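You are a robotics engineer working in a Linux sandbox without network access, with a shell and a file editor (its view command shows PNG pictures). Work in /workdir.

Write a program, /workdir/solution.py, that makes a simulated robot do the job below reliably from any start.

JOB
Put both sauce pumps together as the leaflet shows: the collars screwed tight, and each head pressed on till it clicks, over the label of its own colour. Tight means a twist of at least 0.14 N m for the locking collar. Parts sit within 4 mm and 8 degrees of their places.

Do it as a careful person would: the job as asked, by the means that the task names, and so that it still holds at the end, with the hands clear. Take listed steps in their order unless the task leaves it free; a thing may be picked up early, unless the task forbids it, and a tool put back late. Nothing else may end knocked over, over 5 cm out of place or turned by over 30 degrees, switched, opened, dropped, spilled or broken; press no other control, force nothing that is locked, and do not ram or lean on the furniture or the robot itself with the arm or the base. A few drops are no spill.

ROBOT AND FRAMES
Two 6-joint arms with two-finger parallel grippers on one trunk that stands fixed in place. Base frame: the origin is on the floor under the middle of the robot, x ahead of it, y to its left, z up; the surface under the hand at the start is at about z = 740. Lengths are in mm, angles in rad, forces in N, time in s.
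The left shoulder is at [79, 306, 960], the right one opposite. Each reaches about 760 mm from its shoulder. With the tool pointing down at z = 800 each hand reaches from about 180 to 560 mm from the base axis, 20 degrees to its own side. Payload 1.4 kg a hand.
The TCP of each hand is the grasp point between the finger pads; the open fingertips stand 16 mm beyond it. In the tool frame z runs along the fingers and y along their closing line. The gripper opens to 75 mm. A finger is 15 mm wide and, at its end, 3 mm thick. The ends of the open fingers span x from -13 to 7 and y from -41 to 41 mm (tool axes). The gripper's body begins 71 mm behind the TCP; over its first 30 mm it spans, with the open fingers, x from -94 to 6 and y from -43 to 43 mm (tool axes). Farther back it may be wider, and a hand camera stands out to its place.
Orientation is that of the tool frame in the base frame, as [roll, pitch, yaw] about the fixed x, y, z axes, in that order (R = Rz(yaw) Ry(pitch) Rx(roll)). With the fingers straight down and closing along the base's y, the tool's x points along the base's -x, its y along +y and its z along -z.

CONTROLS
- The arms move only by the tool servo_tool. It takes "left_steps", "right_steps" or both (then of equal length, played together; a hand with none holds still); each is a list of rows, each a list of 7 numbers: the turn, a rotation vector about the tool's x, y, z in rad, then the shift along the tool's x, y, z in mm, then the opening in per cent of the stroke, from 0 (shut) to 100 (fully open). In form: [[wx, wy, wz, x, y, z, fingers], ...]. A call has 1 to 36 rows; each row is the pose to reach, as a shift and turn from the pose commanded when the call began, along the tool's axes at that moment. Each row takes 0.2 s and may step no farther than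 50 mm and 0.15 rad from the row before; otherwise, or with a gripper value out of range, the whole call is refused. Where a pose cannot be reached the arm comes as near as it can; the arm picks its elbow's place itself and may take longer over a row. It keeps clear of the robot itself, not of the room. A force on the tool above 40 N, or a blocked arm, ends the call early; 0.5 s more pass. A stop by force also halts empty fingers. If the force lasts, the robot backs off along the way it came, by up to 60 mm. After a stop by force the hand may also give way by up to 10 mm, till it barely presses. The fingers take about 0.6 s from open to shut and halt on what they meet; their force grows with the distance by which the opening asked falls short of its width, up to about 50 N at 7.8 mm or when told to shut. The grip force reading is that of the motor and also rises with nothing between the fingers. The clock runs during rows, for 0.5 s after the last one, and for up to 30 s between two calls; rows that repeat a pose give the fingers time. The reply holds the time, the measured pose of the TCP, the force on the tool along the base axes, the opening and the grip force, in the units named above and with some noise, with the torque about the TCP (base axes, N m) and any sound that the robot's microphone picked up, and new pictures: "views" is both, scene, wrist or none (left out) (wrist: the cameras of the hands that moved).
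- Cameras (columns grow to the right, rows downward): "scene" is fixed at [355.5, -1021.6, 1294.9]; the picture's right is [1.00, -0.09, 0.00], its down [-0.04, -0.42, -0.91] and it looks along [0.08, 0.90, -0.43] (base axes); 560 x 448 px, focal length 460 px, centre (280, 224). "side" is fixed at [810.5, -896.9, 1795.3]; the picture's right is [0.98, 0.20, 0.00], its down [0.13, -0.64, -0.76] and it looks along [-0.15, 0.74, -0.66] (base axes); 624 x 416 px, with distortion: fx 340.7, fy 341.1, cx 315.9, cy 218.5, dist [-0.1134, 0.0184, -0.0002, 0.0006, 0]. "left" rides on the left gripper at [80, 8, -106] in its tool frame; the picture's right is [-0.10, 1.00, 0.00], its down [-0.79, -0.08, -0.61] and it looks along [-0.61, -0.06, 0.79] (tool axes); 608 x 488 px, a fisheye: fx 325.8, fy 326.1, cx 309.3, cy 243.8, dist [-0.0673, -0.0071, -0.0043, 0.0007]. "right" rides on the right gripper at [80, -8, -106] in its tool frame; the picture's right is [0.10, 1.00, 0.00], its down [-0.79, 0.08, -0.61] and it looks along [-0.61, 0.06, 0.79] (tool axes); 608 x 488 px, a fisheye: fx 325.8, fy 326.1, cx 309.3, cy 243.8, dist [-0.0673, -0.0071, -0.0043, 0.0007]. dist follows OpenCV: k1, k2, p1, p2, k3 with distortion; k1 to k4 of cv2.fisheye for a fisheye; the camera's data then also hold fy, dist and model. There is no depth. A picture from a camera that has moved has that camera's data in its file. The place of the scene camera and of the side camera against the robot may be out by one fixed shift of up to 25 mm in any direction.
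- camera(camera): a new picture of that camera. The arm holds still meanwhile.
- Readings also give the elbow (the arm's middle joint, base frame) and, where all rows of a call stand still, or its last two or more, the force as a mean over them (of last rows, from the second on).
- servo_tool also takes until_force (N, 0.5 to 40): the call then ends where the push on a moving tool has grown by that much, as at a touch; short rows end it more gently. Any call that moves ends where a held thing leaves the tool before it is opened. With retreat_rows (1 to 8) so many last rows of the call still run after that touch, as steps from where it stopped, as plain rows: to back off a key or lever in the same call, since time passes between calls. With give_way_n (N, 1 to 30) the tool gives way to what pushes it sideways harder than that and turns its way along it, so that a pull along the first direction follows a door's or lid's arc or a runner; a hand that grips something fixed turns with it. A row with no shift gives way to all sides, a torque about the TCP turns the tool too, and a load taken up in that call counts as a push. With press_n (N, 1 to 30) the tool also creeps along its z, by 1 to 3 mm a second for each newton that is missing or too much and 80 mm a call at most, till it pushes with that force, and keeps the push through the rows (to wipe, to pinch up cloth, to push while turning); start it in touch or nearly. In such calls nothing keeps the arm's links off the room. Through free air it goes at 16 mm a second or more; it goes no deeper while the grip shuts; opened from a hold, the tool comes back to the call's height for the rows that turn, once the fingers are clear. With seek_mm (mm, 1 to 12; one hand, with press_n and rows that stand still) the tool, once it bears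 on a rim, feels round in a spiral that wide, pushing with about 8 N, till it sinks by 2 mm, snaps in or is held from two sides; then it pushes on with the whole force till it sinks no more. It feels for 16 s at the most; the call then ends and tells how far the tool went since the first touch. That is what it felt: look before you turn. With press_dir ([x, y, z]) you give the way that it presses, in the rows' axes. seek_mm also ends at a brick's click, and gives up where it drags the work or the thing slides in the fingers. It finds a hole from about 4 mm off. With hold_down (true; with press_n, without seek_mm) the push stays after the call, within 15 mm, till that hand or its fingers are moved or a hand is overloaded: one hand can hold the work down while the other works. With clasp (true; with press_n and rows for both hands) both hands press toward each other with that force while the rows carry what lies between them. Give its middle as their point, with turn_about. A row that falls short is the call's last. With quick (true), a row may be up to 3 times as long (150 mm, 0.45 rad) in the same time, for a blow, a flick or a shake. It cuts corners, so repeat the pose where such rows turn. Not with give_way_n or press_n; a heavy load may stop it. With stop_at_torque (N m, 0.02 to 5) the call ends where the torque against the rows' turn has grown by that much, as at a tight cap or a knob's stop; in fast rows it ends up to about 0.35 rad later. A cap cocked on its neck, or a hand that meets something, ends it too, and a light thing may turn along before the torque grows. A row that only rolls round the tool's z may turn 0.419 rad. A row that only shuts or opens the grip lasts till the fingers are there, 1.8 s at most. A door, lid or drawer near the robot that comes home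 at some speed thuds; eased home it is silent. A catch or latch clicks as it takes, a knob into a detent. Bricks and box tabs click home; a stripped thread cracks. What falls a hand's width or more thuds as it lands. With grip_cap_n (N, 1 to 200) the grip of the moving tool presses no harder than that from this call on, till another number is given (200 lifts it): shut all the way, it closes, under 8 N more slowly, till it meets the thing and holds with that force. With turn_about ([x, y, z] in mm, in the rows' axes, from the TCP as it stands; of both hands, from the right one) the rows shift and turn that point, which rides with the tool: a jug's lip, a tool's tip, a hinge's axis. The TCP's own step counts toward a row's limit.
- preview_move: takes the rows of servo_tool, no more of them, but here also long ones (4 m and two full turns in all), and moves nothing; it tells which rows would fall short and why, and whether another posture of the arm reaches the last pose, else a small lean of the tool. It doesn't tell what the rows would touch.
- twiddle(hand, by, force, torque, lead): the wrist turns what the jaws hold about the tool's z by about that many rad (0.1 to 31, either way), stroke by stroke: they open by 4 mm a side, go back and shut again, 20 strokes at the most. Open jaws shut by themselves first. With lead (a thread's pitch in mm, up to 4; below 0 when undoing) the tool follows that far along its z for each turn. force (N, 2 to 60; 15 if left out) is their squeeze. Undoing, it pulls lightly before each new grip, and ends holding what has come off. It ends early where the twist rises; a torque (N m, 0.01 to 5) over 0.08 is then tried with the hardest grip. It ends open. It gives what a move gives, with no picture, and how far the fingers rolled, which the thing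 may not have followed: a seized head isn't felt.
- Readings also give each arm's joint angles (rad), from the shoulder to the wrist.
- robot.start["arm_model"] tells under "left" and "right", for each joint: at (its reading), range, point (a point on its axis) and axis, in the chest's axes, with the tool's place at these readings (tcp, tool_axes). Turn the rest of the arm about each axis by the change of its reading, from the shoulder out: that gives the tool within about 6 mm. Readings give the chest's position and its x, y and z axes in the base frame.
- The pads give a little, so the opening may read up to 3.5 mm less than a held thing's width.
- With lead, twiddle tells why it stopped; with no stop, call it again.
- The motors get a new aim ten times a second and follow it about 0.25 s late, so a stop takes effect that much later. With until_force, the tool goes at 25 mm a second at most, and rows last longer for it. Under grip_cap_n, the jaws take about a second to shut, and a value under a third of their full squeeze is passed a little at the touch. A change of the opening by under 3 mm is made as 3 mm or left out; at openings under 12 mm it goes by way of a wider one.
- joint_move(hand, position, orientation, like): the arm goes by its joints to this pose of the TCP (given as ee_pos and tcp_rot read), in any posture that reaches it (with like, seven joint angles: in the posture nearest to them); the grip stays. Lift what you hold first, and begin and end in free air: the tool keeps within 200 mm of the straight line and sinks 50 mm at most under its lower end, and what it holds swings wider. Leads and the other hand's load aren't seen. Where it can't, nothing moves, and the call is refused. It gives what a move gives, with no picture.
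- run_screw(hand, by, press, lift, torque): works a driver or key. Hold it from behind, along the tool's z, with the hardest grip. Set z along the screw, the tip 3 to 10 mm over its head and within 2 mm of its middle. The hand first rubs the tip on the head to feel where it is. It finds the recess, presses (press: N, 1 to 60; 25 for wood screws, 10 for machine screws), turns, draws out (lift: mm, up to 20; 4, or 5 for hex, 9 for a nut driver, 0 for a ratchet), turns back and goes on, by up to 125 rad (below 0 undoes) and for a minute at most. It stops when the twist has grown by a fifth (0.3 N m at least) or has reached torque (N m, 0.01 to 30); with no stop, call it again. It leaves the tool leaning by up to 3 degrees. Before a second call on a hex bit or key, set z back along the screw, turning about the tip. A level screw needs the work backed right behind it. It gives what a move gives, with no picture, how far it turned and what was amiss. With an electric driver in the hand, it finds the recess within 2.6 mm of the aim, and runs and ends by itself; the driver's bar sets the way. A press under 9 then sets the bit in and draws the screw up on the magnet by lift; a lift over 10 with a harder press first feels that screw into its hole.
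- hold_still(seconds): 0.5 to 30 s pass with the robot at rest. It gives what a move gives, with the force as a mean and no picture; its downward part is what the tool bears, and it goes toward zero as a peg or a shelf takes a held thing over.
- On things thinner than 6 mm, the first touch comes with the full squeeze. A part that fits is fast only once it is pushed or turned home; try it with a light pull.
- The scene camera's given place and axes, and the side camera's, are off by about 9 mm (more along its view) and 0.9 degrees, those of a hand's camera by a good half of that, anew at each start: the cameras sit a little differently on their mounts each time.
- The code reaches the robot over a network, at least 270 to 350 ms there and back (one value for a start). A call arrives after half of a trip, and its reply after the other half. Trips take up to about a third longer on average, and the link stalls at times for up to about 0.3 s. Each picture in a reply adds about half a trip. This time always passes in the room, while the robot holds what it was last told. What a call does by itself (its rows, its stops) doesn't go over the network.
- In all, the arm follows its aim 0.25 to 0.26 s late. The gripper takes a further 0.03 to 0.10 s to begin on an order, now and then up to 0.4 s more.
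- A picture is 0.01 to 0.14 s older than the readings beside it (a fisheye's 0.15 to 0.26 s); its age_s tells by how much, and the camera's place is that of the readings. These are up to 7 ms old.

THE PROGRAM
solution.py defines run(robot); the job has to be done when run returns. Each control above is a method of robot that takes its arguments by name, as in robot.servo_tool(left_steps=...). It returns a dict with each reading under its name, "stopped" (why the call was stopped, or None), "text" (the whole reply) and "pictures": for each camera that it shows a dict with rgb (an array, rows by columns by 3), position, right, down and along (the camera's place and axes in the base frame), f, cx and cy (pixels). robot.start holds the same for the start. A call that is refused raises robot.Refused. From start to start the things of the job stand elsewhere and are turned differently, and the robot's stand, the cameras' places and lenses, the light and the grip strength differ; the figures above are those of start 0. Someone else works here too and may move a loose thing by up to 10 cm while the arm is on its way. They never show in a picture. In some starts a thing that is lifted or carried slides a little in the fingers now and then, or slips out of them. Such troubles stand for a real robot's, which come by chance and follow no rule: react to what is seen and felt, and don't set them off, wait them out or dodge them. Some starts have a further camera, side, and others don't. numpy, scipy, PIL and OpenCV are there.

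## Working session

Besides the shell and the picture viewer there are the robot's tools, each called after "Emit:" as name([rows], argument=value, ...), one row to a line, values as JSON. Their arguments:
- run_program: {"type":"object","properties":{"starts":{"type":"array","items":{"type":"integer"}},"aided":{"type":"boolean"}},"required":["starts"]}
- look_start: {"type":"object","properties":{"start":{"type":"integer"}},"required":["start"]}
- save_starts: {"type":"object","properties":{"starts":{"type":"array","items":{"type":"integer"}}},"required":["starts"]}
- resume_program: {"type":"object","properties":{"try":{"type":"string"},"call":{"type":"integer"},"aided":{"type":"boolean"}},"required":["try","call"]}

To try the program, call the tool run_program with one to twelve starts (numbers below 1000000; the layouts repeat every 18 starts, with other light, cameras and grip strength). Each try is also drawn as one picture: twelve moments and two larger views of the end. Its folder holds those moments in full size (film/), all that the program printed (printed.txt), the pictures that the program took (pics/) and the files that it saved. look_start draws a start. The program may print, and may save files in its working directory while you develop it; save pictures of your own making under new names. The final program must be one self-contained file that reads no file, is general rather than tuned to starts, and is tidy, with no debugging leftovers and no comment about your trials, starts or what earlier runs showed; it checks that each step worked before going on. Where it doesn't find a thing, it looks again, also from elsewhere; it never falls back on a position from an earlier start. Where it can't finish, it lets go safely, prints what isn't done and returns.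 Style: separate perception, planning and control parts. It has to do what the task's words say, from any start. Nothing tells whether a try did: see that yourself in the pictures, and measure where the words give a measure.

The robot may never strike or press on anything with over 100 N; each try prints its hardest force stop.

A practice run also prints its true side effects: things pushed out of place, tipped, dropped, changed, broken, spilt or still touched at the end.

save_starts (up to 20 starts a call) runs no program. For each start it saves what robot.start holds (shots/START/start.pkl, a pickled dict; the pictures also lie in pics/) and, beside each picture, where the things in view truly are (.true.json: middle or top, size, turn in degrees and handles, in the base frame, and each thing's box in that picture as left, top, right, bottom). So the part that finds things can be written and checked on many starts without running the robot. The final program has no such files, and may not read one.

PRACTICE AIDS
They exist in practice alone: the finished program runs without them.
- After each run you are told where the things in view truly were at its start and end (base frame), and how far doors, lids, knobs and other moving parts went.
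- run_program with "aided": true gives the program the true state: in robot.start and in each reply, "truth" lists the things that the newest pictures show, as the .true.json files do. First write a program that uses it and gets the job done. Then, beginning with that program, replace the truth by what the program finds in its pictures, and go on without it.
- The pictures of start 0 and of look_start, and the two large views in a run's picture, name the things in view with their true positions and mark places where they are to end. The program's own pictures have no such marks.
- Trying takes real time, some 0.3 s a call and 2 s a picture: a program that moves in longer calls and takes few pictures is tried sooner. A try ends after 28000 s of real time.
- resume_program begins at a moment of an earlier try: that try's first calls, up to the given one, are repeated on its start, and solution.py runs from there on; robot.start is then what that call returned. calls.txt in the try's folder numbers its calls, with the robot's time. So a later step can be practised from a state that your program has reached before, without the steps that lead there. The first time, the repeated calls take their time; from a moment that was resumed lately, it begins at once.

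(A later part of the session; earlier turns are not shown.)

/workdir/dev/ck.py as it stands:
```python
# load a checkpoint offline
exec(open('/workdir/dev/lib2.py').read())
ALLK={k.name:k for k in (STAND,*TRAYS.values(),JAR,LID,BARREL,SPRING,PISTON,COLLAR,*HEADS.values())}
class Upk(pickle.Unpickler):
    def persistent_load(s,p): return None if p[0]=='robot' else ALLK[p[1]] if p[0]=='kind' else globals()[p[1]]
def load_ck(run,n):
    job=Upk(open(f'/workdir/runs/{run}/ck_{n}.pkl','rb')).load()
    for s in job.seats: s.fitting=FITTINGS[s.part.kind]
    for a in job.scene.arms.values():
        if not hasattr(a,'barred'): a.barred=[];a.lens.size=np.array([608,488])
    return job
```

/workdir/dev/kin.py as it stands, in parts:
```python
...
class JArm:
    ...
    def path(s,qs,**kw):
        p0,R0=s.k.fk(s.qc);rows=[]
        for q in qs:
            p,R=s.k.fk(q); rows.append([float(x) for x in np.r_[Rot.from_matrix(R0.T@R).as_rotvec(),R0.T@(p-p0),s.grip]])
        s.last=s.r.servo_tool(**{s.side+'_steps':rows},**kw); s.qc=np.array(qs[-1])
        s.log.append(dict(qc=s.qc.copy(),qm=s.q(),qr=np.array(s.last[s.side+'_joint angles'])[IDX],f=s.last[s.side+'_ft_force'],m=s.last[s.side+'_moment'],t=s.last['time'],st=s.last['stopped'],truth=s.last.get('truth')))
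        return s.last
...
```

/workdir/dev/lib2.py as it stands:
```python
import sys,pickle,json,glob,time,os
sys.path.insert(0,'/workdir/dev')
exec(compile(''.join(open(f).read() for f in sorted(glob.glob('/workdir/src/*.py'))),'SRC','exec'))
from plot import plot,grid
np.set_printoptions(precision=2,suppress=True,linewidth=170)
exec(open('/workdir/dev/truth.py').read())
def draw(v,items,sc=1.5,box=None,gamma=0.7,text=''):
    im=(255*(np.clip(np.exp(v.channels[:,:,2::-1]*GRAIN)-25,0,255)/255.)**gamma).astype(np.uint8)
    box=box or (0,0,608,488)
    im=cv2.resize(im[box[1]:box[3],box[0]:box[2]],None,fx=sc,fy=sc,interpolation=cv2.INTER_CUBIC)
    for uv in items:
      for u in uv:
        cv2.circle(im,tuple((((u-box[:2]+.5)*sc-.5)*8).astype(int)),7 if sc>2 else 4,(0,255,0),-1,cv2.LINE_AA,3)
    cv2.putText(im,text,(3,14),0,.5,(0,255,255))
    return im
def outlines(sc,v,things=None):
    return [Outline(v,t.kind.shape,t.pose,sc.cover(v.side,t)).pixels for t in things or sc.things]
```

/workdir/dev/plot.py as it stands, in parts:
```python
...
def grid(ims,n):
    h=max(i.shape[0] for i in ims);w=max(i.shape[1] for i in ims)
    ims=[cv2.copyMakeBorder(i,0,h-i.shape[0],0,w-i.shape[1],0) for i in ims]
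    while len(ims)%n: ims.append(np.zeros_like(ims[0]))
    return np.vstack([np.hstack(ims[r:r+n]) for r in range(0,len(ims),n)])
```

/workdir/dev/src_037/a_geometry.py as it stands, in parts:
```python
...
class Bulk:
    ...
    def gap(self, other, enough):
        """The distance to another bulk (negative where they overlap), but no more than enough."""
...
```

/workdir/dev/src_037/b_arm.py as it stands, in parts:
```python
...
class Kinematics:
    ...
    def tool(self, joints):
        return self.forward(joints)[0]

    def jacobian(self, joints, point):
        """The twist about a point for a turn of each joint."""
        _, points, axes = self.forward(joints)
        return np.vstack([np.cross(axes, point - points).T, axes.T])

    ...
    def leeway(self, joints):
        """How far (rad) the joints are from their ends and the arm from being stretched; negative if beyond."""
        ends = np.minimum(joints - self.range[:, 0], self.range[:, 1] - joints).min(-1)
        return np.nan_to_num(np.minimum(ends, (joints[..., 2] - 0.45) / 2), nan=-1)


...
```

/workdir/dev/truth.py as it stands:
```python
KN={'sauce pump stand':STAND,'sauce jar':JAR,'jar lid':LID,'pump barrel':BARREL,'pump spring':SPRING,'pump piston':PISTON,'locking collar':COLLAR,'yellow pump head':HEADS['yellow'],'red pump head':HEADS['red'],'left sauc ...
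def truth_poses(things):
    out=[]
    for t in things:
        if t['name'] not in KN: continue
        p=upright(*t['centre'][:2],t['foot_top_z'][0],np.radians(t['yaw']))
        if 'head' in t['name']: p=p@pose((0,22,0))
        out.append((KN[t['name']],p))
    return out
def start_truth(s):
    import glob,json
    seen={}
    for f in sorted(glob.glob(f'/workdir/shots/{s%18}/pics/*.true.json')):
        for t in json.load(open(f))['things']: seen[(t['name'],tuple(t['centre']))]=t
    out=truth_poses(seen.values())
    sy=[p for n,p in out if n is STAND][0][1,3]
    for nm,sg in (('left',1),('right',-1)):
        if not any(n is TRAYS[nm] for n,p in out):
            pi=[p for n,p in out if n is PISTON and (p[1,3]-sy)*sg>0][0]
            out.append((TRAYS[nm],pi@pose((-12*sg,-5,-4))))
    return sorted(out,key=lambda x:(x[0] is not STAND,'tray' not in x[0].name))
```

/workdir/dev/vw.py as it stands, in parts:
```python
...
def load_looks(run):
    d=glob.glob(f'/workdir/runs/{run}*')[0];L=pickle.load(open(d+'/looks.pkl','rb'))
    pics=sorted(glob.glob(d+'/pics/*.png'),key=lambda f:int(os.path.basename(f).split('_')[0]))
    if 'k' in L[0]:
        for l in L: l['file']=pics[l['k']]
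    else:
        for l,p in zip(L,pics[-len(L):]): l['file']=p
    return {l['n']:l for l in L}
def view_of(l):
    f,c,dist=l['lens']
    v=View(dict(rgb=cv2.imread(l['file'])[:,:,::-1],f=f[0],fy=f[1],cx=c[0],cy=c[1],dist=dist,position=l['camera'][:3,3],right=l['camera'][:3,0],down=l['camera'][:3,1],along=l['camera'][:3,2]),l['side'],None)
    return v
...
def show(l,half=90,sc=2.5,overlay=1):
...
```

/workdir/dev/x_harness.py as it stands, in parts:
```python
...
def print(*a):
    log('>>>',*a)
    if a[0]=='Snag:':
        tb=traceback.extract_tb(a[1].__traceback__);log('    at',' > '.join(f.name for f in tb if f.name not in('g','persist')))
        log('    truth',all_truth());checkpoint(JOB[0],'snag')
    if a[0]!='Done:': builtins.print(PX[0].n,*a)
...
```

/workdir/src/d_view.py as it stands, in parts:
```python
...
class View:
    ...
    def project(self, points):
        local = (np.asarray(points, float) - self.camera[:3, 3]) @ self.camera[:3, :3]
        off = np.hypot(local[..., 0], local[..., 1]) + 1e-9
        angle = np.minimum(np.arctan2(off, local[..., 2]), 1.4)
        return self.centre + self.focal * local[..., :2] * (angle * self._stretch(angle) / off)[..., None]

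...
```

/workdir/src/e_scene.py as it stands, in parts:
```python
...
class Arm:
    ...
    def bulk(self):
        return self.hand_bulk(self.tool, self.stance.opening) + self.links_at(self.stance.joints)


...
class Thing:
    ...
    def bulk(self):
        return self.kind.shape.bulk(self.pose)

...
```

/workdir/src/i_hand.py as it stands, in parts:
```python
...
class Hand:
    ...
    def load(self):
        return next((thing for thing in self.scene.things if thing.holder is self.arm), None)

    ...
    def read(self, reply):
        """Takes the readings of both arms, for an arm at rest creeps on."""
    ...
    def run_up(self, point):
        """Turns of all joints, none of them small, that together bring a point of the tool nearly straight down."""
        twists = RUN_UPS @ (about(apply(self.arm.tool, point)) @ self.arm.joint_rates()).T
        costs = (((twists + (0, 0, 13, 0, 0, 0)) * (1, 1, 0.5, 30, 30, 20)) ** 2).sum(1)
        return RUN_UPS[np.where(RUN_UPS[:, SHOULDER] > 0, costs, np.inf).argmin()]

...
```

```bash
cd /workdir && cat src/d_view.py
```

```text
# ======================================================================
# Perception: pictures and the edges in them
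# ======================================================================

BRIGHTNESS = np.array([1, 1, 1, 0]) / 3
# By cue: the mix of log colours and texture that rises on the way out of the thing, and the slope of a clear edge.
CUE_MIX = np.array([BRIGHTNESS, BRIGHTNESS, (-0.9, 1.15, -0.25, 0), (0.15, -0.95, 0.8, 0), (-0.5, -0.5, 1, 0),
                    BRIGHTNESS, (0, 0, 0, -1), -BRIGHTNESS, -BRIGHTNESS], np.float32)
CUE_SLOPE = np.array([0.04, 0.05, 0.06, 0.06, 0.025, 0.04, 0.012, 0.04, 0.04])
UNSIGNED = (ANY, SEAM)
PROFILE_STEP = 0.5
# To save memory, pictures are kept as whole multiples of this, and maps of edges as bytes.
GRAIN = np.float32(1 / 4096)
WAYS = np.array([np.cos(np.arange(16) * np.pi / 8), np.sin(np.arange(16) * np.pi / 8)], np.float32)


def interpolate(image, pixels):
    return cv2.remap(image, pixels.astype(np.float32), None, cv2.INTER_LINEAR, borderMode=cv2.BORDER_REPLICATE)


class View:
    """A picture of a hand camera, with the readings that go with it."""

    def __init__(self, picture, side, stances):
        self.side, self.stances = side, stances
        self.focal = np.array([picture["f"], picture.get("fy", picture["f"])])
        self.centre = np.array([picture["cx"], picture["cy"]])
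        self.distortion = np.asarray(picture["dist"], float)
        colours = np.log(np.asarray(picture["rgb"], np.float32) + 25)
        grey = colours.mean(-1)
        detail = cv2.GaussianBlur(grey, (0, 0), 0.7) - cv2.GaussianBlur(grey, (0, 0), 2.5)
        texture = cv2.GaussianBlur(np.minimum(np.abs(detail), 0.15), (0, 0), 2.0)
        self.channels = np.rint(np.dstack([colours, texture]) / GRAIN).astype(np.int16)
        self.size = np.array(grey.shape[::-1])
        self.camera = pose(picture["position"], np.array([picture[k] for k in ("right", "down", "along")]).T)
        self.cover = Bulk()

    def _stretch(self, angle):
        square = angle * angle
        k = self.distortion
        return 1 + square * (k[0] + square * (k[1] + square * (k[2] + square * k[3])))

    def project(self, points):
        local = (np.asarray(points, float) - self.camera[:3, 3]) @ self.camera[:3, :3]
        off = np.hypot(local[..., 0], local[..., 1]) + 1e-9
        angle = np.minimum(np.arctan2(off, local[..., 2]), 1.4)
        return self.centre + self.focal * local[..., :2] * (angle * self._stretch(angle) / off)[..., None]

    def rays(self, pixels):
        flat = (np.asarray(pixels, float) - self.centre) / self.focal
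        off = np.linalg.norm(flat, axis=-1) + 1e-9
        angle = off
        for _ in range(8):
            angle = np.minimum(off / self._stretch(angle), 1.4)
        local = np.concatenate([flat * (np.sin(angle) / off)[..., None], np.cos(angle)[..., None]], -1)
        return local @ self.camera[:3, :3].T

    def on_level(self, pixels, z):
        """Where the pixels' rays meet the level plane at z."""
        rays = self.rays(pixels)
        return self.camera[:3, 3] + rays * ((z - self.camera[2, 3]) / np.minimum(rays[..., 2:], -0.02))

    def in_frame(self, pixels, border=4):
        inside = ((pixels > border) & (pixels < self.size - 1 - border)).all(-1)
        return inside & (np.linalg.norm((pixels - self.centre) / self.focal, axis=-1) < 0.93)

    def pixel_rates(self, points):
        """How each point's pixel moves with the point: n x 2 x 3."""
        return np.stack([self.project(points + d / 2) - self.project(points - d / 2) for d in np.eye(3)], -1)

    def sample(self, pixels):
        """The log colours and the texture at some pixels."""
        return interpolate(self.channels, pixels) * GRAIN

    def edge_profiles(self, pixels, normals, cues, reach):
        """The edge strength (1: clear) along each normal, from -reach to reach pixels."""
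        pad = 6
        count = int(np.ceil(reach / PROFILE_STEP))
        steps = np.arange(-count - pad, count + pad + 1) * PROFILE_STEP
        line = pixels[:, None] + normals[:, None] * steps[:, None]
        along = (normals[:, ::-1] * (1, -1))[:, None]
        values = sum(self.sample(line + along * k) for k in (-1.2, 0, 1.2)) / 3
        if (cues == WIRE).any():
            strip = np.array([self.sample(line + along * k) for k in np.arange(-8, 8.1, 1.6)]) @ BRIGHTNESS
            values[..., 3] = np.minimum(np.abs(np.diff(strip, 2, axis=0)), 0.2).mean(0)
        slope = ndimage.gaussian_filter1d(values, 1.4, axis=1, order=1) / PROFILE_STEP
        bend = ndimage.gaussian_filter1d(values[..., :3], 2.0, axis=1, order=2, truncate=6) / PROFILE_STEP ** 2
        signed = np.maximum(np.einsum("nkc,nc->nk", slope, CUE_MIX[cues]), 0)
        unsigned = np.sqrt((slope[..., :3] ** 2 + 2.5 * (cues == SEAM)[:, None, None] * bend ** 2).mean(-1))
        strength = np.where(np.isin(cues, UNSIGNED)[:, None], unsigned, signed) / CUE_SLOPE[cues][:, None]
        return steps[pad:-pad], strength[:, pad:-pad]

    def nearest_edges(self, pixels, normals, cues, reach):
        """How far out the best edge within reach lies from each pixel, and how clear it is (0 to 1)."""
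        steps, strength = self.edge_profiles(pixels, normals, cues, reach + 0.5)
        inner = strength[:, 1:-1]
        peaks = (inner >= strength[:, :-2]) & (inner > strength[:, 2:])
        merit = peaks * np.sqrt(inner) * np.exp(-0.5 * (steps[1:-1] / (0.6 * reach)) ** 2)
        best = merit.argmax(1) + 1
        before, peak, after = (strength[np.arange(len(best)), best + k] for k in (-1, 0, 1))
        offsets = steps[best] + PROFILE_STEP * np.clip(0.5 * (before - after) / (before - 2 * peak + after - 1e-9), -1, 1)
        return offsets, (merit.max(1) > 0) * peak ** 2 / (peak ** 2 + 0.5)


def oriented_edges(channels, cue):
    """Edge strength (0 to 255) for each of sixteen ways of the normal."""
    level = cv2.GaussianBlur(channels @ CUE_MIX[cue], (0, 0), 0.7)
    slope = np.dstack([cv2.Sobel(level, cv2.CV_32F, *order) / 8 for order in ((1, 0), (0, 1))])
    size = np.linalg.norm(slope, axis=-1, keepdims=True) + np.float32(1e-6)
    agreement = ((slope / size).reshape(-1, 2) @ WAYS).reshape(*level.shape, 16)
    if cue in UNSIGNED:
        np.abs(agreement, out=agreement)
    agreement -= 0.8
    agreement *= 5 * 255 * size ** 2 / (size ** 2 + np.float32(0.6 * CUE_SLOPE[cue]) ** 2)
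    return agreement.clip(0, 255, out=agreement).astype(np.uint8)


def spread_out(maps, halve=False):
    maps = cv2.dilate(maps, np.ones((3, 3), np.uint8))
    return np.ascontiguousarray(maps[::2, ::2]) if halve else cv2.GaussianBlur(maps, (0, 0), 0.9)


def way_of(normals):
    return np.rint(np.arctan2(normals[:, 1], normals[:, 0]) * 8 / np.pi).astype(int) % 16


class Outline:
    """The edge points of a shape that a view should show, and how they move with the shape's twist."""

    def __init__(self, view, shape, place, cover):
        eye = view.camera[:3, 3]
        rows = shape.seen_from(apply(inverse(place), eye))
        points = apply(place, rows[:, :3])
        shown = np.flatnonzero(view.in_frame(view.project(points)))
        shown = shown[~shape.bulk(place).hides(eye, points[shown], -0.4)]
        shown = shown[~cover.hides(eye, points[shown], 1.2)]
        self.view, self.rows, self.cues = view, rows[shown], rows[shown, 9].astype(int)
        self.share = rows[shown, 10].sum() / rows[:, 10].sum()
        self.move_to(place)

    def move_to(self, place):
        levers, tangents, outs = (self.rows[:, k:k + 3] @ place[:3, :3].T for k in (0, 3, 6))
        self.pixels = self.view.project(levers + place[:3, 3])
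        rates = self.view.pixel_rates(levers + place[:3, 3])
        tangents, outs = (np.einsum("nij,nj->ni", rates, v) for v in (tangents, outs))
        normals = unit(tangents[:, ::-1] * (1, -1))
        self.normals = normals * np.where((normals * outs).sum(1) < 0, -1, 1)[:, None]
        self.weights = np.minimum(1, np.linalg.norm(tangents, axis=1) * self.rows[:, 10] / 5)
        self.rates = np.concatenate([rates, np.cross(levers[:, None], rates)], -1)
        self.normal_rates = np.einsum("ni,nij->nj", self.normals, self.rates)

    def doubt(self, covariance):
        """How many pixels the edges may be off."""
        return np.sqrt(np.percentile(((self.normal_rates @ covariance) * self.normal_rates).sum(1), 80))

    def search(self, covariance):
        """The twist that lays the outline best on the picture's edges, by a swarm of guesses from coarse to fine."""
        chance = np.random.default_rng(0)
        doubt = self.doubt(covariance)
        top_level = int(np.clip(np.log2(doubt / 1.5), 0, 3))
        some = chance.permutation(len(self.pixels))[:260]
        root = np.linalg.cholesky(covariance + np.eye(6) * 1e-10)
        rates, ways, cues = self.rates[some] @ root, way_of(self.normals[some]), self.cues[some]
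        weights = self.weights[some] * np.where(cues == ANY, 1, 1.5)
        low = np.maximum(self.pixels.min(0) - 3.5 * doubt - 6, 0).astype(int)
        high = (self.pixels.max(0) + 3.5 * doubt + 6).astype(int)
        crop = self.view.channels[low[1]:high[1], low[0]:high[0]] * GRAIN
        pyramids = {cue: [oriented_edges(crop, cue)] for cue in set(cues)}
        for pyramid, _ in itertools.product(pyramids.values(), range(top_level)):
            pyramid.append(spread_out(pyramid[-1], halve=True))
        count = 300 * (1 + top_level)
        guesses = chance.normal(size=(count * (2 + top_level), 6)) * 1.2
        guesses[0] = 0
        firmness = np.einsum("nij,nik->jk", rates, rates) / len(rates)
        for level in range(top_level, -1, -1):
            maps = {cue: spread_out(pyramid[level]) for cue, pyramid in pyramids.items()}
            for narrow in (1.6, 1.0, 0.6):
                moved = (guesses @ rates.reshape(-1, 6).T).reshape(len(guesses), -1, 2) + self.pixels[some] - low
                cells = np.rint(moved / 2 ** level).astype(np.int32)
                scores = -(0.002 + 0.3 / self.weights.sum()) * (guesses ** 2).sum(1)
                for cue, strengths in maps.items():
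                    of_cue = cues == cue
                    across = cells[:, of_cue, 0].clip(0, strengths.shape[1] - 1)
                    down = cells[:, of_cue, 1].clip(0, strengths.shape[0] - 1)
                    scores += strengths[down, across, ways[of_cue]] @ weights[of_cue] / (255 * weights.sum())
                best = guesses[np.argsort(-scores)[:20]]
                scatter = np.linalg.cholesky(np.linalg.inv(6 * firmness / (narrow * 2 ** level) ** 2 + 5 * np.eye(6)))
                guesses = np.vstack([best, best[chance.integers(0, 20, count)] + chance.normal(size=(count, 6)) @ scatter.T])
        return root @ best[0]


# The twist that fits best, what the picture tells of it (as information matrix and vector),
# the share of the expected edges that were found, and how much edge was expected.
Fit = namedtuple("Fit", "twist information evidence quality extent")
NO_FIT = Fit(np.zeros(6), np.zeros((6, 6)), np.zeros(6), 0.0, 0.0)
PIXEL_NOISE = 0.6
EDGE_BIAS = 0.3


def joint_quality(fits, doubt=1.0):
    """The quality of several fits together, the lower the less they have seen."""
    return sum(fit.quality * fit.extent for fit in fits) / (sum(fit.extent for fit in fits) + doubt)


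def fit_shape(view, shape, place, covariance, cover):
    """Fits a shape that is expected at a place, within the covariance of its twist."""
    outline = Outline(view, shape, place, cover)
    twist = np.zeros(6)
    for least in (1.3, 8.0):
        if outline.weights.sum() > 6 and outline.doubt(covariance) > least:
            twist = twist + outline.search(covariance / (1 if least < 2 else 16))
            outline = Outline(view, shape, nudged(place, twist), cover)
    if outline.weights.sum() <= 6:
        return NO_FIT
    prior = block_diag(np.linalg.inv(covariance + np.diag([1e-4] * 3 + [1e-8] * 3)), EDGE_BIAS ** -2)
    for reach in (3.0, 2.2, 1.8):
        offsets, clearness = view.nearest_edges(outline.pixels, outline.normals, outline.cues, reach)
        rates = np.c_[outline.normal_rates, np.where(outline.cues == WIRE, 3, 1)]
        misses = offsets
        offsets = offsets + rates[:, :6] @ twist
        for _ in range(3):
            weights = outline.weights * clearness / (1 + (misses / (0.33 * reach * rates[:, 6] ** 0.5)) ** 2)
            weighted = rates.T * weights / PIXEL_NOISE ** 2
            information, evidence = weighted @ rates, weighted @ offsets
            solution = np.linalg.solve(information + prior, evidence)
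            misses = offsets - rates @ solution
        twist = solution[:6]
        outline.move_to(nudged(place, twist))
    of_bias = information[:6, 6] / (information[6, 6] + prior[6, 6])
    found = outline.weights @ (clearness * (np.abs(misses) < rates[:, 6] ** 0.5)) / outline.weights.sum()
    return Fit(twist, information[:6, :6] - np.outer(of_bias, information[6, :6]), evidence[:6] - of_bias * evidence[6],
               found, outline.weights.sum())
```

```bash
cd /workdir && grep -h "slipped" -A2 -B12 runs/037_start10/log.txt | grep "TAKE\|truth\|slipped\|SET" | cut -c1-520; grep -h "finds" runs/037_start10/log.txt | tail -4|cut -c1-200; ls runs/037_start9 runs/037_start12 | head -40; tail -5 runs/037_start9/log.txt | cut -c1-200; python dev/vw.py 038_start9 276,278,279,286 0 1 0 2
```

```text
 168 TAKE jar left at [590. 491. 745.] tilt 0 pitch 30 cost 2.2 h 80
 182 >>> Snag: a part slipped out of the left hand
 182     truth sta [471 129 765] y38 t0 jar [586 491 814] y-94 t1 lid [440 504 754] y-94 t0 bar [598 410 799] y-94 t0 spr [553 340 774] y-94 t0 pis [503 417 788] y-94 t0 jar [429  98 798] y38 t0 lid [ 382 -291  754] y-173 t0 bar [ 583 -385  795] y180 t0 spr [ 563 -140  774] y-90 t0 pis [ 508 -213  788] y-90 t0 col [463 352 752] y-4 t0 hea [ 396 -195  758] y-90 t0 col [ 473 -145  752] y0 t0 hea [390 408 758] y-94 t0 tra [499 430 749] y-94 t0
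 335 TAKE barrel right at [ 582. -390.  740.] tilt 0 pitch 40 cost 3.1 h 95
 355 >>> Snag: a part slipped out of the right hand
 355     truth sta [471 129 765] y38 t0 jar [513 162 798] y-142 t0 lid [513 162 856] y-143 t1 bar [598 410 799] y-94 t0 spr [553 340 774] y-94 t0 pis [503 417 788] y-94 t0 jar [429  97 798] y38 t0 lid [429  97 856] y-142 t0 bar [ 583 -385  795] y180 t0 spr [ 563 -140  774] y-90 t0 pis [ 508 -213  788] y-90 t0 col [463 352 752] y-4 t0 hea [ 396 -195  758] y-90 t0 col [ 473 -145  752] y0 t0 hea [390 408 758] y-94 t0 t-s [ 538 -537  784] y0 t0
 432 TAKE barrel left at [598. 409. 744.] tilt 0 pitch 30 cost 2.1 h 95
 457 >>> Snag: a part slipped out of the left hand
 457     truth sta [471 129 765] y38 t0 jar [513 162 798] y-142 t0 lid [513 162 856] y-143 t1 bar [595 409 816] y-94 t1 spr [553 340 774] y-94 t0 pis [503 417 788] y-94 t0 jar [431  99 798] y38 t0 lid [431  98 855] y-142 t0 bar [430  98 834] y-142 t0 spr [ 563 -140  774] y-90 t0 pis [ 508 -213  788] y-90 t0 col [463 352 752] y-4 t0 hea [ 396 -195  758] y-90 t0 col [ 473 -145  752] y0 t0 hea [390 408 758] y-94 t0 tra [499 429 749] y-94 t0
  64   finds jar 5 views [ 607 -270  744]/t0:0.73 [429  97 795]/t0:0.30
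 194   finds jar 4 views [590 485 744]/t0:0.66 [512 159 790]/t0:0.00
 370   finds barrel 4 views [ 567 -387  740]/t0:0.69 [ 353 -339  744]/t0:0.27
 468   finds barrel 3 views [597 411 744]/t0:0.57 [477 294 740]/t0:0.26
runs/037_start12:
calls.txt
ck_0.pkl
ck_51.pkl
ck_53.pkl
film
film.png
log.txt
looks.pkl
pics
printed.txt
solution.py

runs/037_start9:
calls.txt
ck_0.pkl
film
film.png
log.txt
pics
printed.txt
solution.py
  42   look l 
  45    bearings 0.65/225 [ 0.   3.8  0.7 -6.1  5.5  4.8] 
  45   look l 
  47    bearings 0.60/140 [ 2.7 -1.1  2.6 -7.8 11.3 -4.3] 
  47   look l 
```

View /workdir/v/a.jpg

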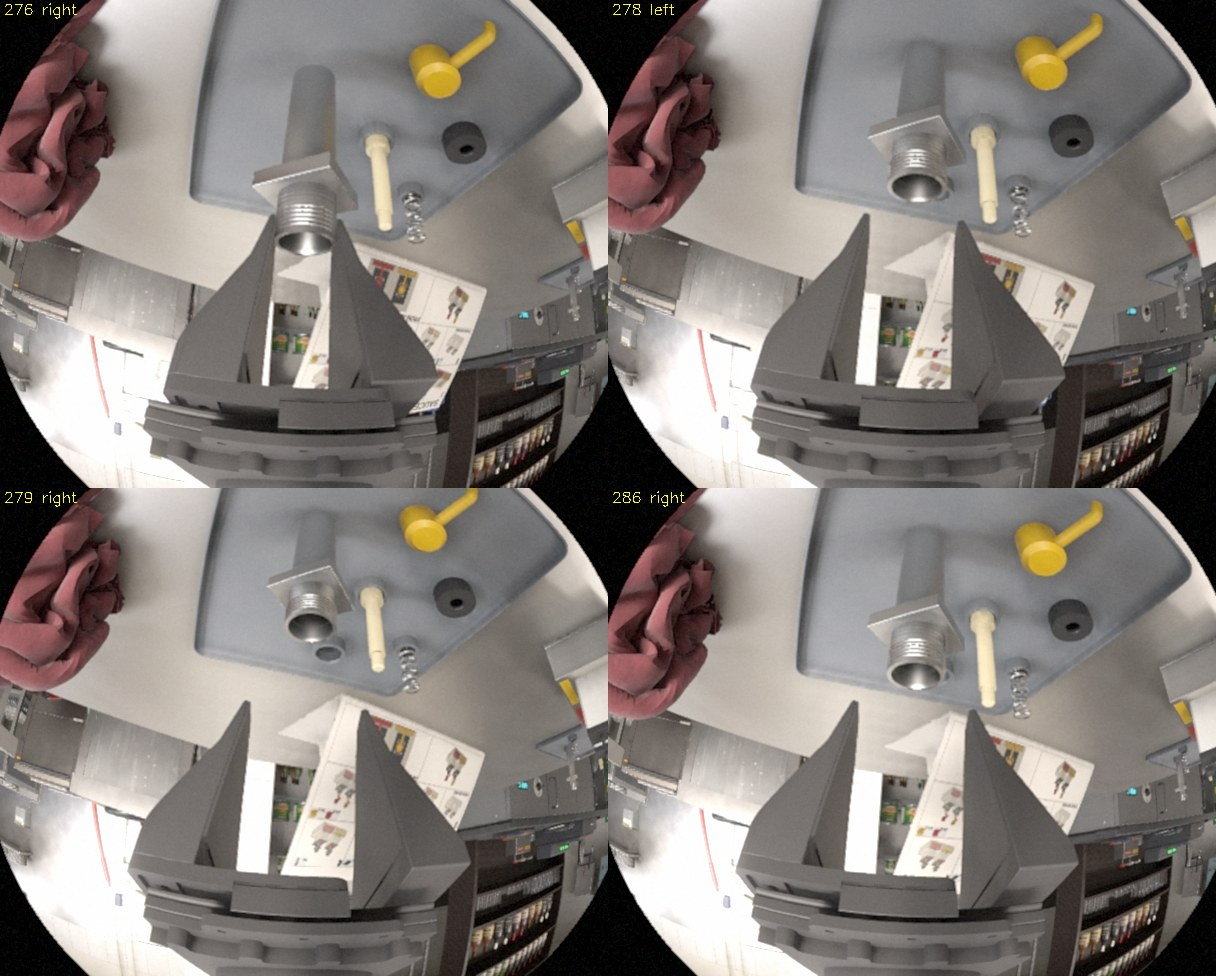

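```bash
cd /workdir && ls runs/038_start9/pics | head -8; ls runs/038_start9/pics/*.png | wc -l; python - <<'E'
import pickle
L=pickle.load(open('/workdir/runs/038_start9/looks.pkl','rb')) if 0 else None
E
cat > dev/t38.py <<'E'
exec(open('/workdir/dev/vw.py').read().split("if __name__")[0])
d='/workdir/runs/038_start9';L=pickle.load(open(d+'/looks.pkl','rb'))
pics=sorted(glob.glob(d+'/pics/*.png'),key=lambda f:int(os.path.basename(f).split('_')[0]))
for l,p in zip(L,pics[-len(L)-4:]): l['file']=p
L={l['n']:l for l in L}
cv2.imwrite('/workdir/v/a.jpg',grid([show(L[n],0,1,0) for n in (276,278,279,286)],2),[1,88])
exec(open('/workdir/dev/ck.py').read())
job=load_ck('038_start9',280);sc=job.scene
l,r=sc.arms['left'],sc.arms['right']
print(l.stance,r.stance,l.tool,r.tool)
print('gap arms',l.bulk().gap(r.bulk(),100),'things',r.bulk().gap(sc.bulk([t for t in sc.things if t.holder]),100))
k=r.kinematics;J=k.jacobian(r.stance.joints,r.tool[:3,3])
print(np.linalg.svd(J*np.r_[1e-3,1e-3,1e-3,1,1,1][:,None])[1], k.leeway(r.stance.joints))
h=job.hands['right'];st=job.steps[0];print(h.run_up(st.foot), h.landing_lag,h.travel_lag)
E
export OMP_NUM_THREADS=1 OPENBLAS_NUM_THREADS=1; python dev/t38.py
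```

```text
000_left.json
000_left.png
000_right.json
000_right.png
000_scene.json
000_scene.png
000_side.json
000_side.png
331
Stance(joints=array([-0.36,  0.22,  2.34,  0.66,  0.64,  0.34]), drive=array([-1.  ,  1.  ,  0.74, -1.  , -1.  ,  0.7 ]), opening=70.4) Stance(joints=array([0.95, 0.71, 0.92, 1.02, 1.61, 0.15]), drive=array([-0.53, -1.  ,  1.  , -1.  ,  0.26,  1.  ]), opening=24.8) [[ -0.81  -0.52   0.28 310.14]
 [ -0.52   0.4   -0.76 245.32]
 [  0.28  -0.75  -0.59 888.73]
 [  0.     0.     0.     1.  ]] [[ -0.57  -0.76   0.32 366.96]
 [ -0.66   0.65   0.37 121.66]
 [ -0.49  -0.    -0.87 973.16]
 [  0.     0.     0.     1.  ]]
gap arms 82.41757889076669 things 70.58940952494697
[1.83 1.47 1.01 0.34 0.32 0.07] 0.23574429681858242
[ 0.02  0.04 -0.04  0.04  0.05  0.05] [[ 0.  0. -0. -0. -0.  0.]
 [-0.  0.  0.  0.  0. -0.]] [[ 0.   -0.01 -0.01 -0.    0.    0.  ]
 [-0.   -0.   -0.    0.    0.   -0.01]]
```

View /workdir/v/a.jpg

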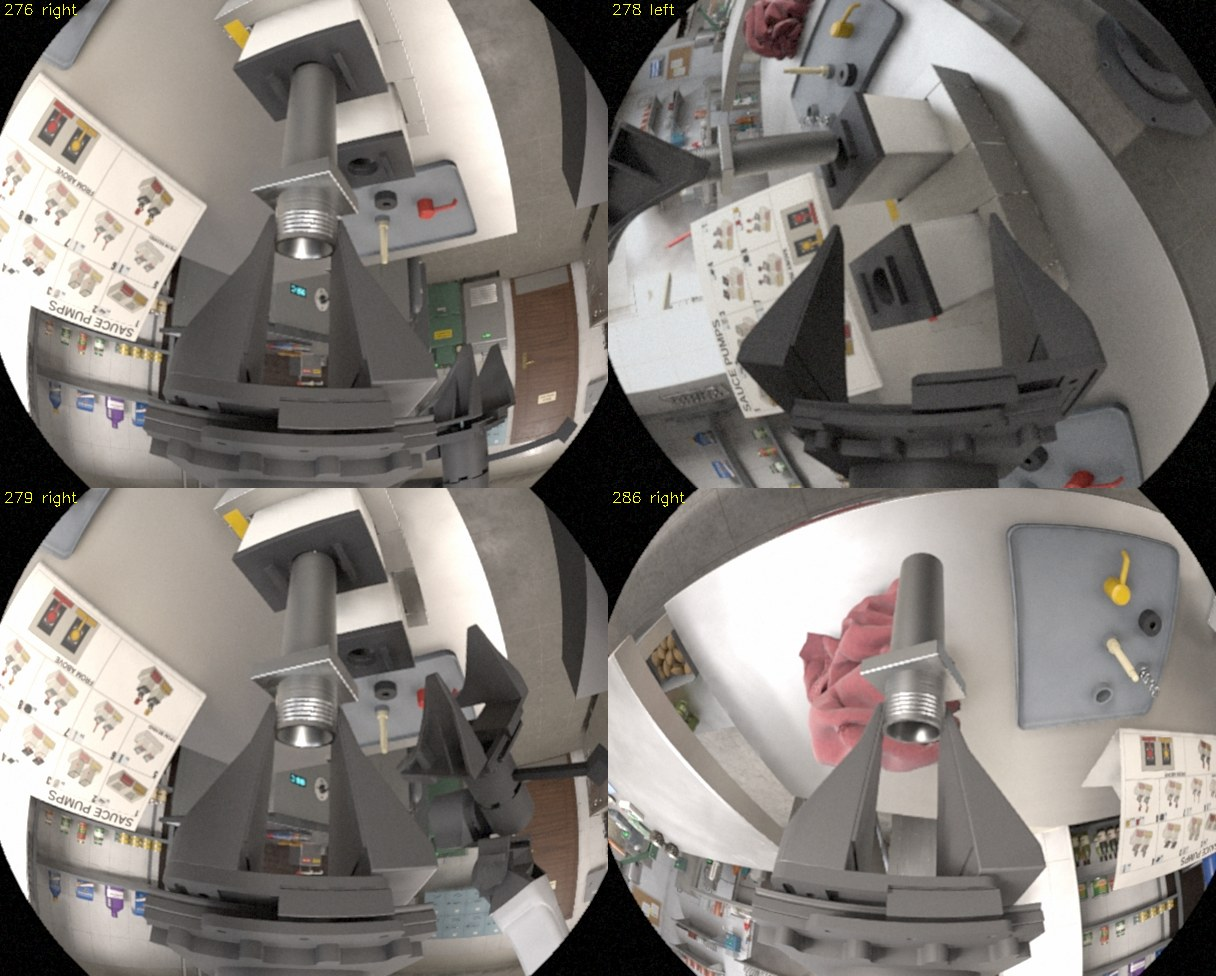

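```bash
cd /workdir && export OMP_NUM_THREADS=1 OPENBLAS_NUM_THREADS=1; cat dev/lib2.py | head -40; cat dev/ed.py; for s in 100 101 103 104; do grep "finds barrel" runs/038_start$s/log.txt | sed -n 2,9p | cut -c1-150; echo; done
cat > dev/t39.py <<'E'
exec(open('/workdir/dev/vw.py').read().split("if __name__")[0])
ims=[]
for s,n0,c in ((100,406,(661,414,767)),(101,264,(520,364,801)),(103,245,(519,-328,767)),(104,333,(546,339,799))):
    L=load_looks('038_start%d'%s)
    for n in [n for n in L if n>n0][:3]:
        v=view_of(L[n]);u=np.clip(v.project(np.array(c)),(100,80),(508,408)).astype(int)
        ims.append(draw(v,[],2,(u[0]-100,u[1]-80,u[0]+100,u[1]+80),.7,'%d %d'%(s,n)))
cv2.imwrite('/workdir/v/a.jpg',grid(ims,3),[1,88])
E
python dev/t39.py
```

```text
import sys,pickle,json,glob,time,os
sys.path.insert(0,'/workdir/dev')
exec(compile(''.join(open(f).read() for f in sorted(glob.glob('/workdir/src/*.py'))),'SRC','exec'))
from plot import plot,grid
np.set_printoptions(precision=2,suppress=True,linewidth=170)
exec(open('/workdir/dev/truth.py').read())
def draw(v,items,sc=1.5,box=None,gamma=0.7,text=''):
    im=(255*(np.clip(np.exp(v.channels[:,:,2::-1]*GRAIN)-25,0,255)/255.)**gamma).astype(np.uint8)
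    box=box or (0,0,608,488)
    im=cv2.resize(im[box[1]:box[3],box[0]:box[2]],None,fx=sc,fy=sc,interpolation=cv2.INTER_CUBIC)
    for uv in items:
      for u in uv:
        cv2.circle(im,tuple((((u-box[:2]+.5)*sc-.5)*8).astype(int)),7 if sc>2 else 4,(0,255,0),-1,cv2.LINE_AA,3)
    cv2.putText(im,text,(3,14),0,.5,(0,255,255))
    return im
def outlines(sc,v,things=None):
    return [Outline(v,t.kind.shape,t.pose,sc.cover(v.side,t)).pixels for t in things or sc.things]
def sub(f,a,b,n=1):
    s=open(f).read();assert a in s,(f,a);open(f,'w').write(s.replace(a,b,n))
def between(f,a,b,new):
    s=open(f).read();i=s.index(a);k=s.index(b,i) if b else len(s);open(f,'w').write(s[:i]+new+s[k:])
 420   finds barrel 5 views [519 319 744]/t0:0.25 [429 371 744]/t0:0.22
 420   finds barrel 5 views [318 314 753]/t86:0.49 [603 425 757]/t86:0.36
 432   finds barrel 10 views [510 157 858]/t0:0.33 [510 158 819]/t0:0.31
 432   finds barrel 10 views [604 397 753]/t86:0.42 [ 602 -217  744]/t0:0.00
 458   finds barrel 21 views [506 158 859]/t1:0.31 [506 158 819]/t2:0.24
 458   finds barrel 21 views [602 420 757]/t86:0.36 [ 433 -466  753]/t86:0.35
 485   finds barrel 31 views [506 158 859]/t1:0.31 [508 160 818]/t3:0.25
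 485   finds barrel 31 views [ 244 -441  753]/t86:0.41 [602 420 757]/t86:0.36

 278   finds barrel 5 views [436 100 815]/t0:0.34 [434  99 853]/t0:0.29
 278   finds barrel 5 views [210 434 753]/t86:0.30 [505 366 744]/t0:0.23
 291   finds barrel 10 views [436 100 815]/t0:0.34 [434  99 853]/t0:0.29
 291   finds barrel 10 views [209 434 753]/t86:0.26 [503 365 744]/t0:0.24
 318   finds barrel 20 views [437  95 815]/t1:0.32 [440  94 855]/t2:0.30
 318   finds barrel 20 views [661  45 753]/t86:0.29 [503 365 744]/t0:0.22
 345   finds barrel 30 views [521 368 744]/t0:0.30 [430  96 858]/t2:0.18
 345   finds barrel 30 views [ 322 -570  753]/t86:0.32 [504 365 744]/t0:0.21

 260   finds barrel 5 views [ 327 -346  744]/t0:0.23 [422 -61 740]/t0:0.20
 260   finds barrel 5 views [ 462 -329  757]/t86:0.43

 218   finds barrel 5 views [525 348 744]/t0:0.56 [ 515 -271  744]/t0:0.26
 346   finds barrel 5 views [308  82 859]/t0:0.31 [550 338 744]/t0:0.24
 346   finds barrel 5 views [525 347 744]/t0:0.24 [391 241 757]/t86:0.24
 355   finds barrel 9 views [308  82 859]/t0:0.31 [550 319 744]/t0:0.26
 355   finds barrel 9 views [571 259 757]/t86:0.24 [ 515 -272  744]/t0:0.23
 380   finds barrel 19 views [306  88 860]/t1:0.27 [ 512 -270  744]/t0:0.25
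 380   finds barrel 19 views [ 355 -517  753]/t86:0.41 [ 318 -516  753]/t86:0.39
 409   finds barrel 29 views [ 389 -507  740]/t0:0.32 [307  88 860]/t1:0.26
```

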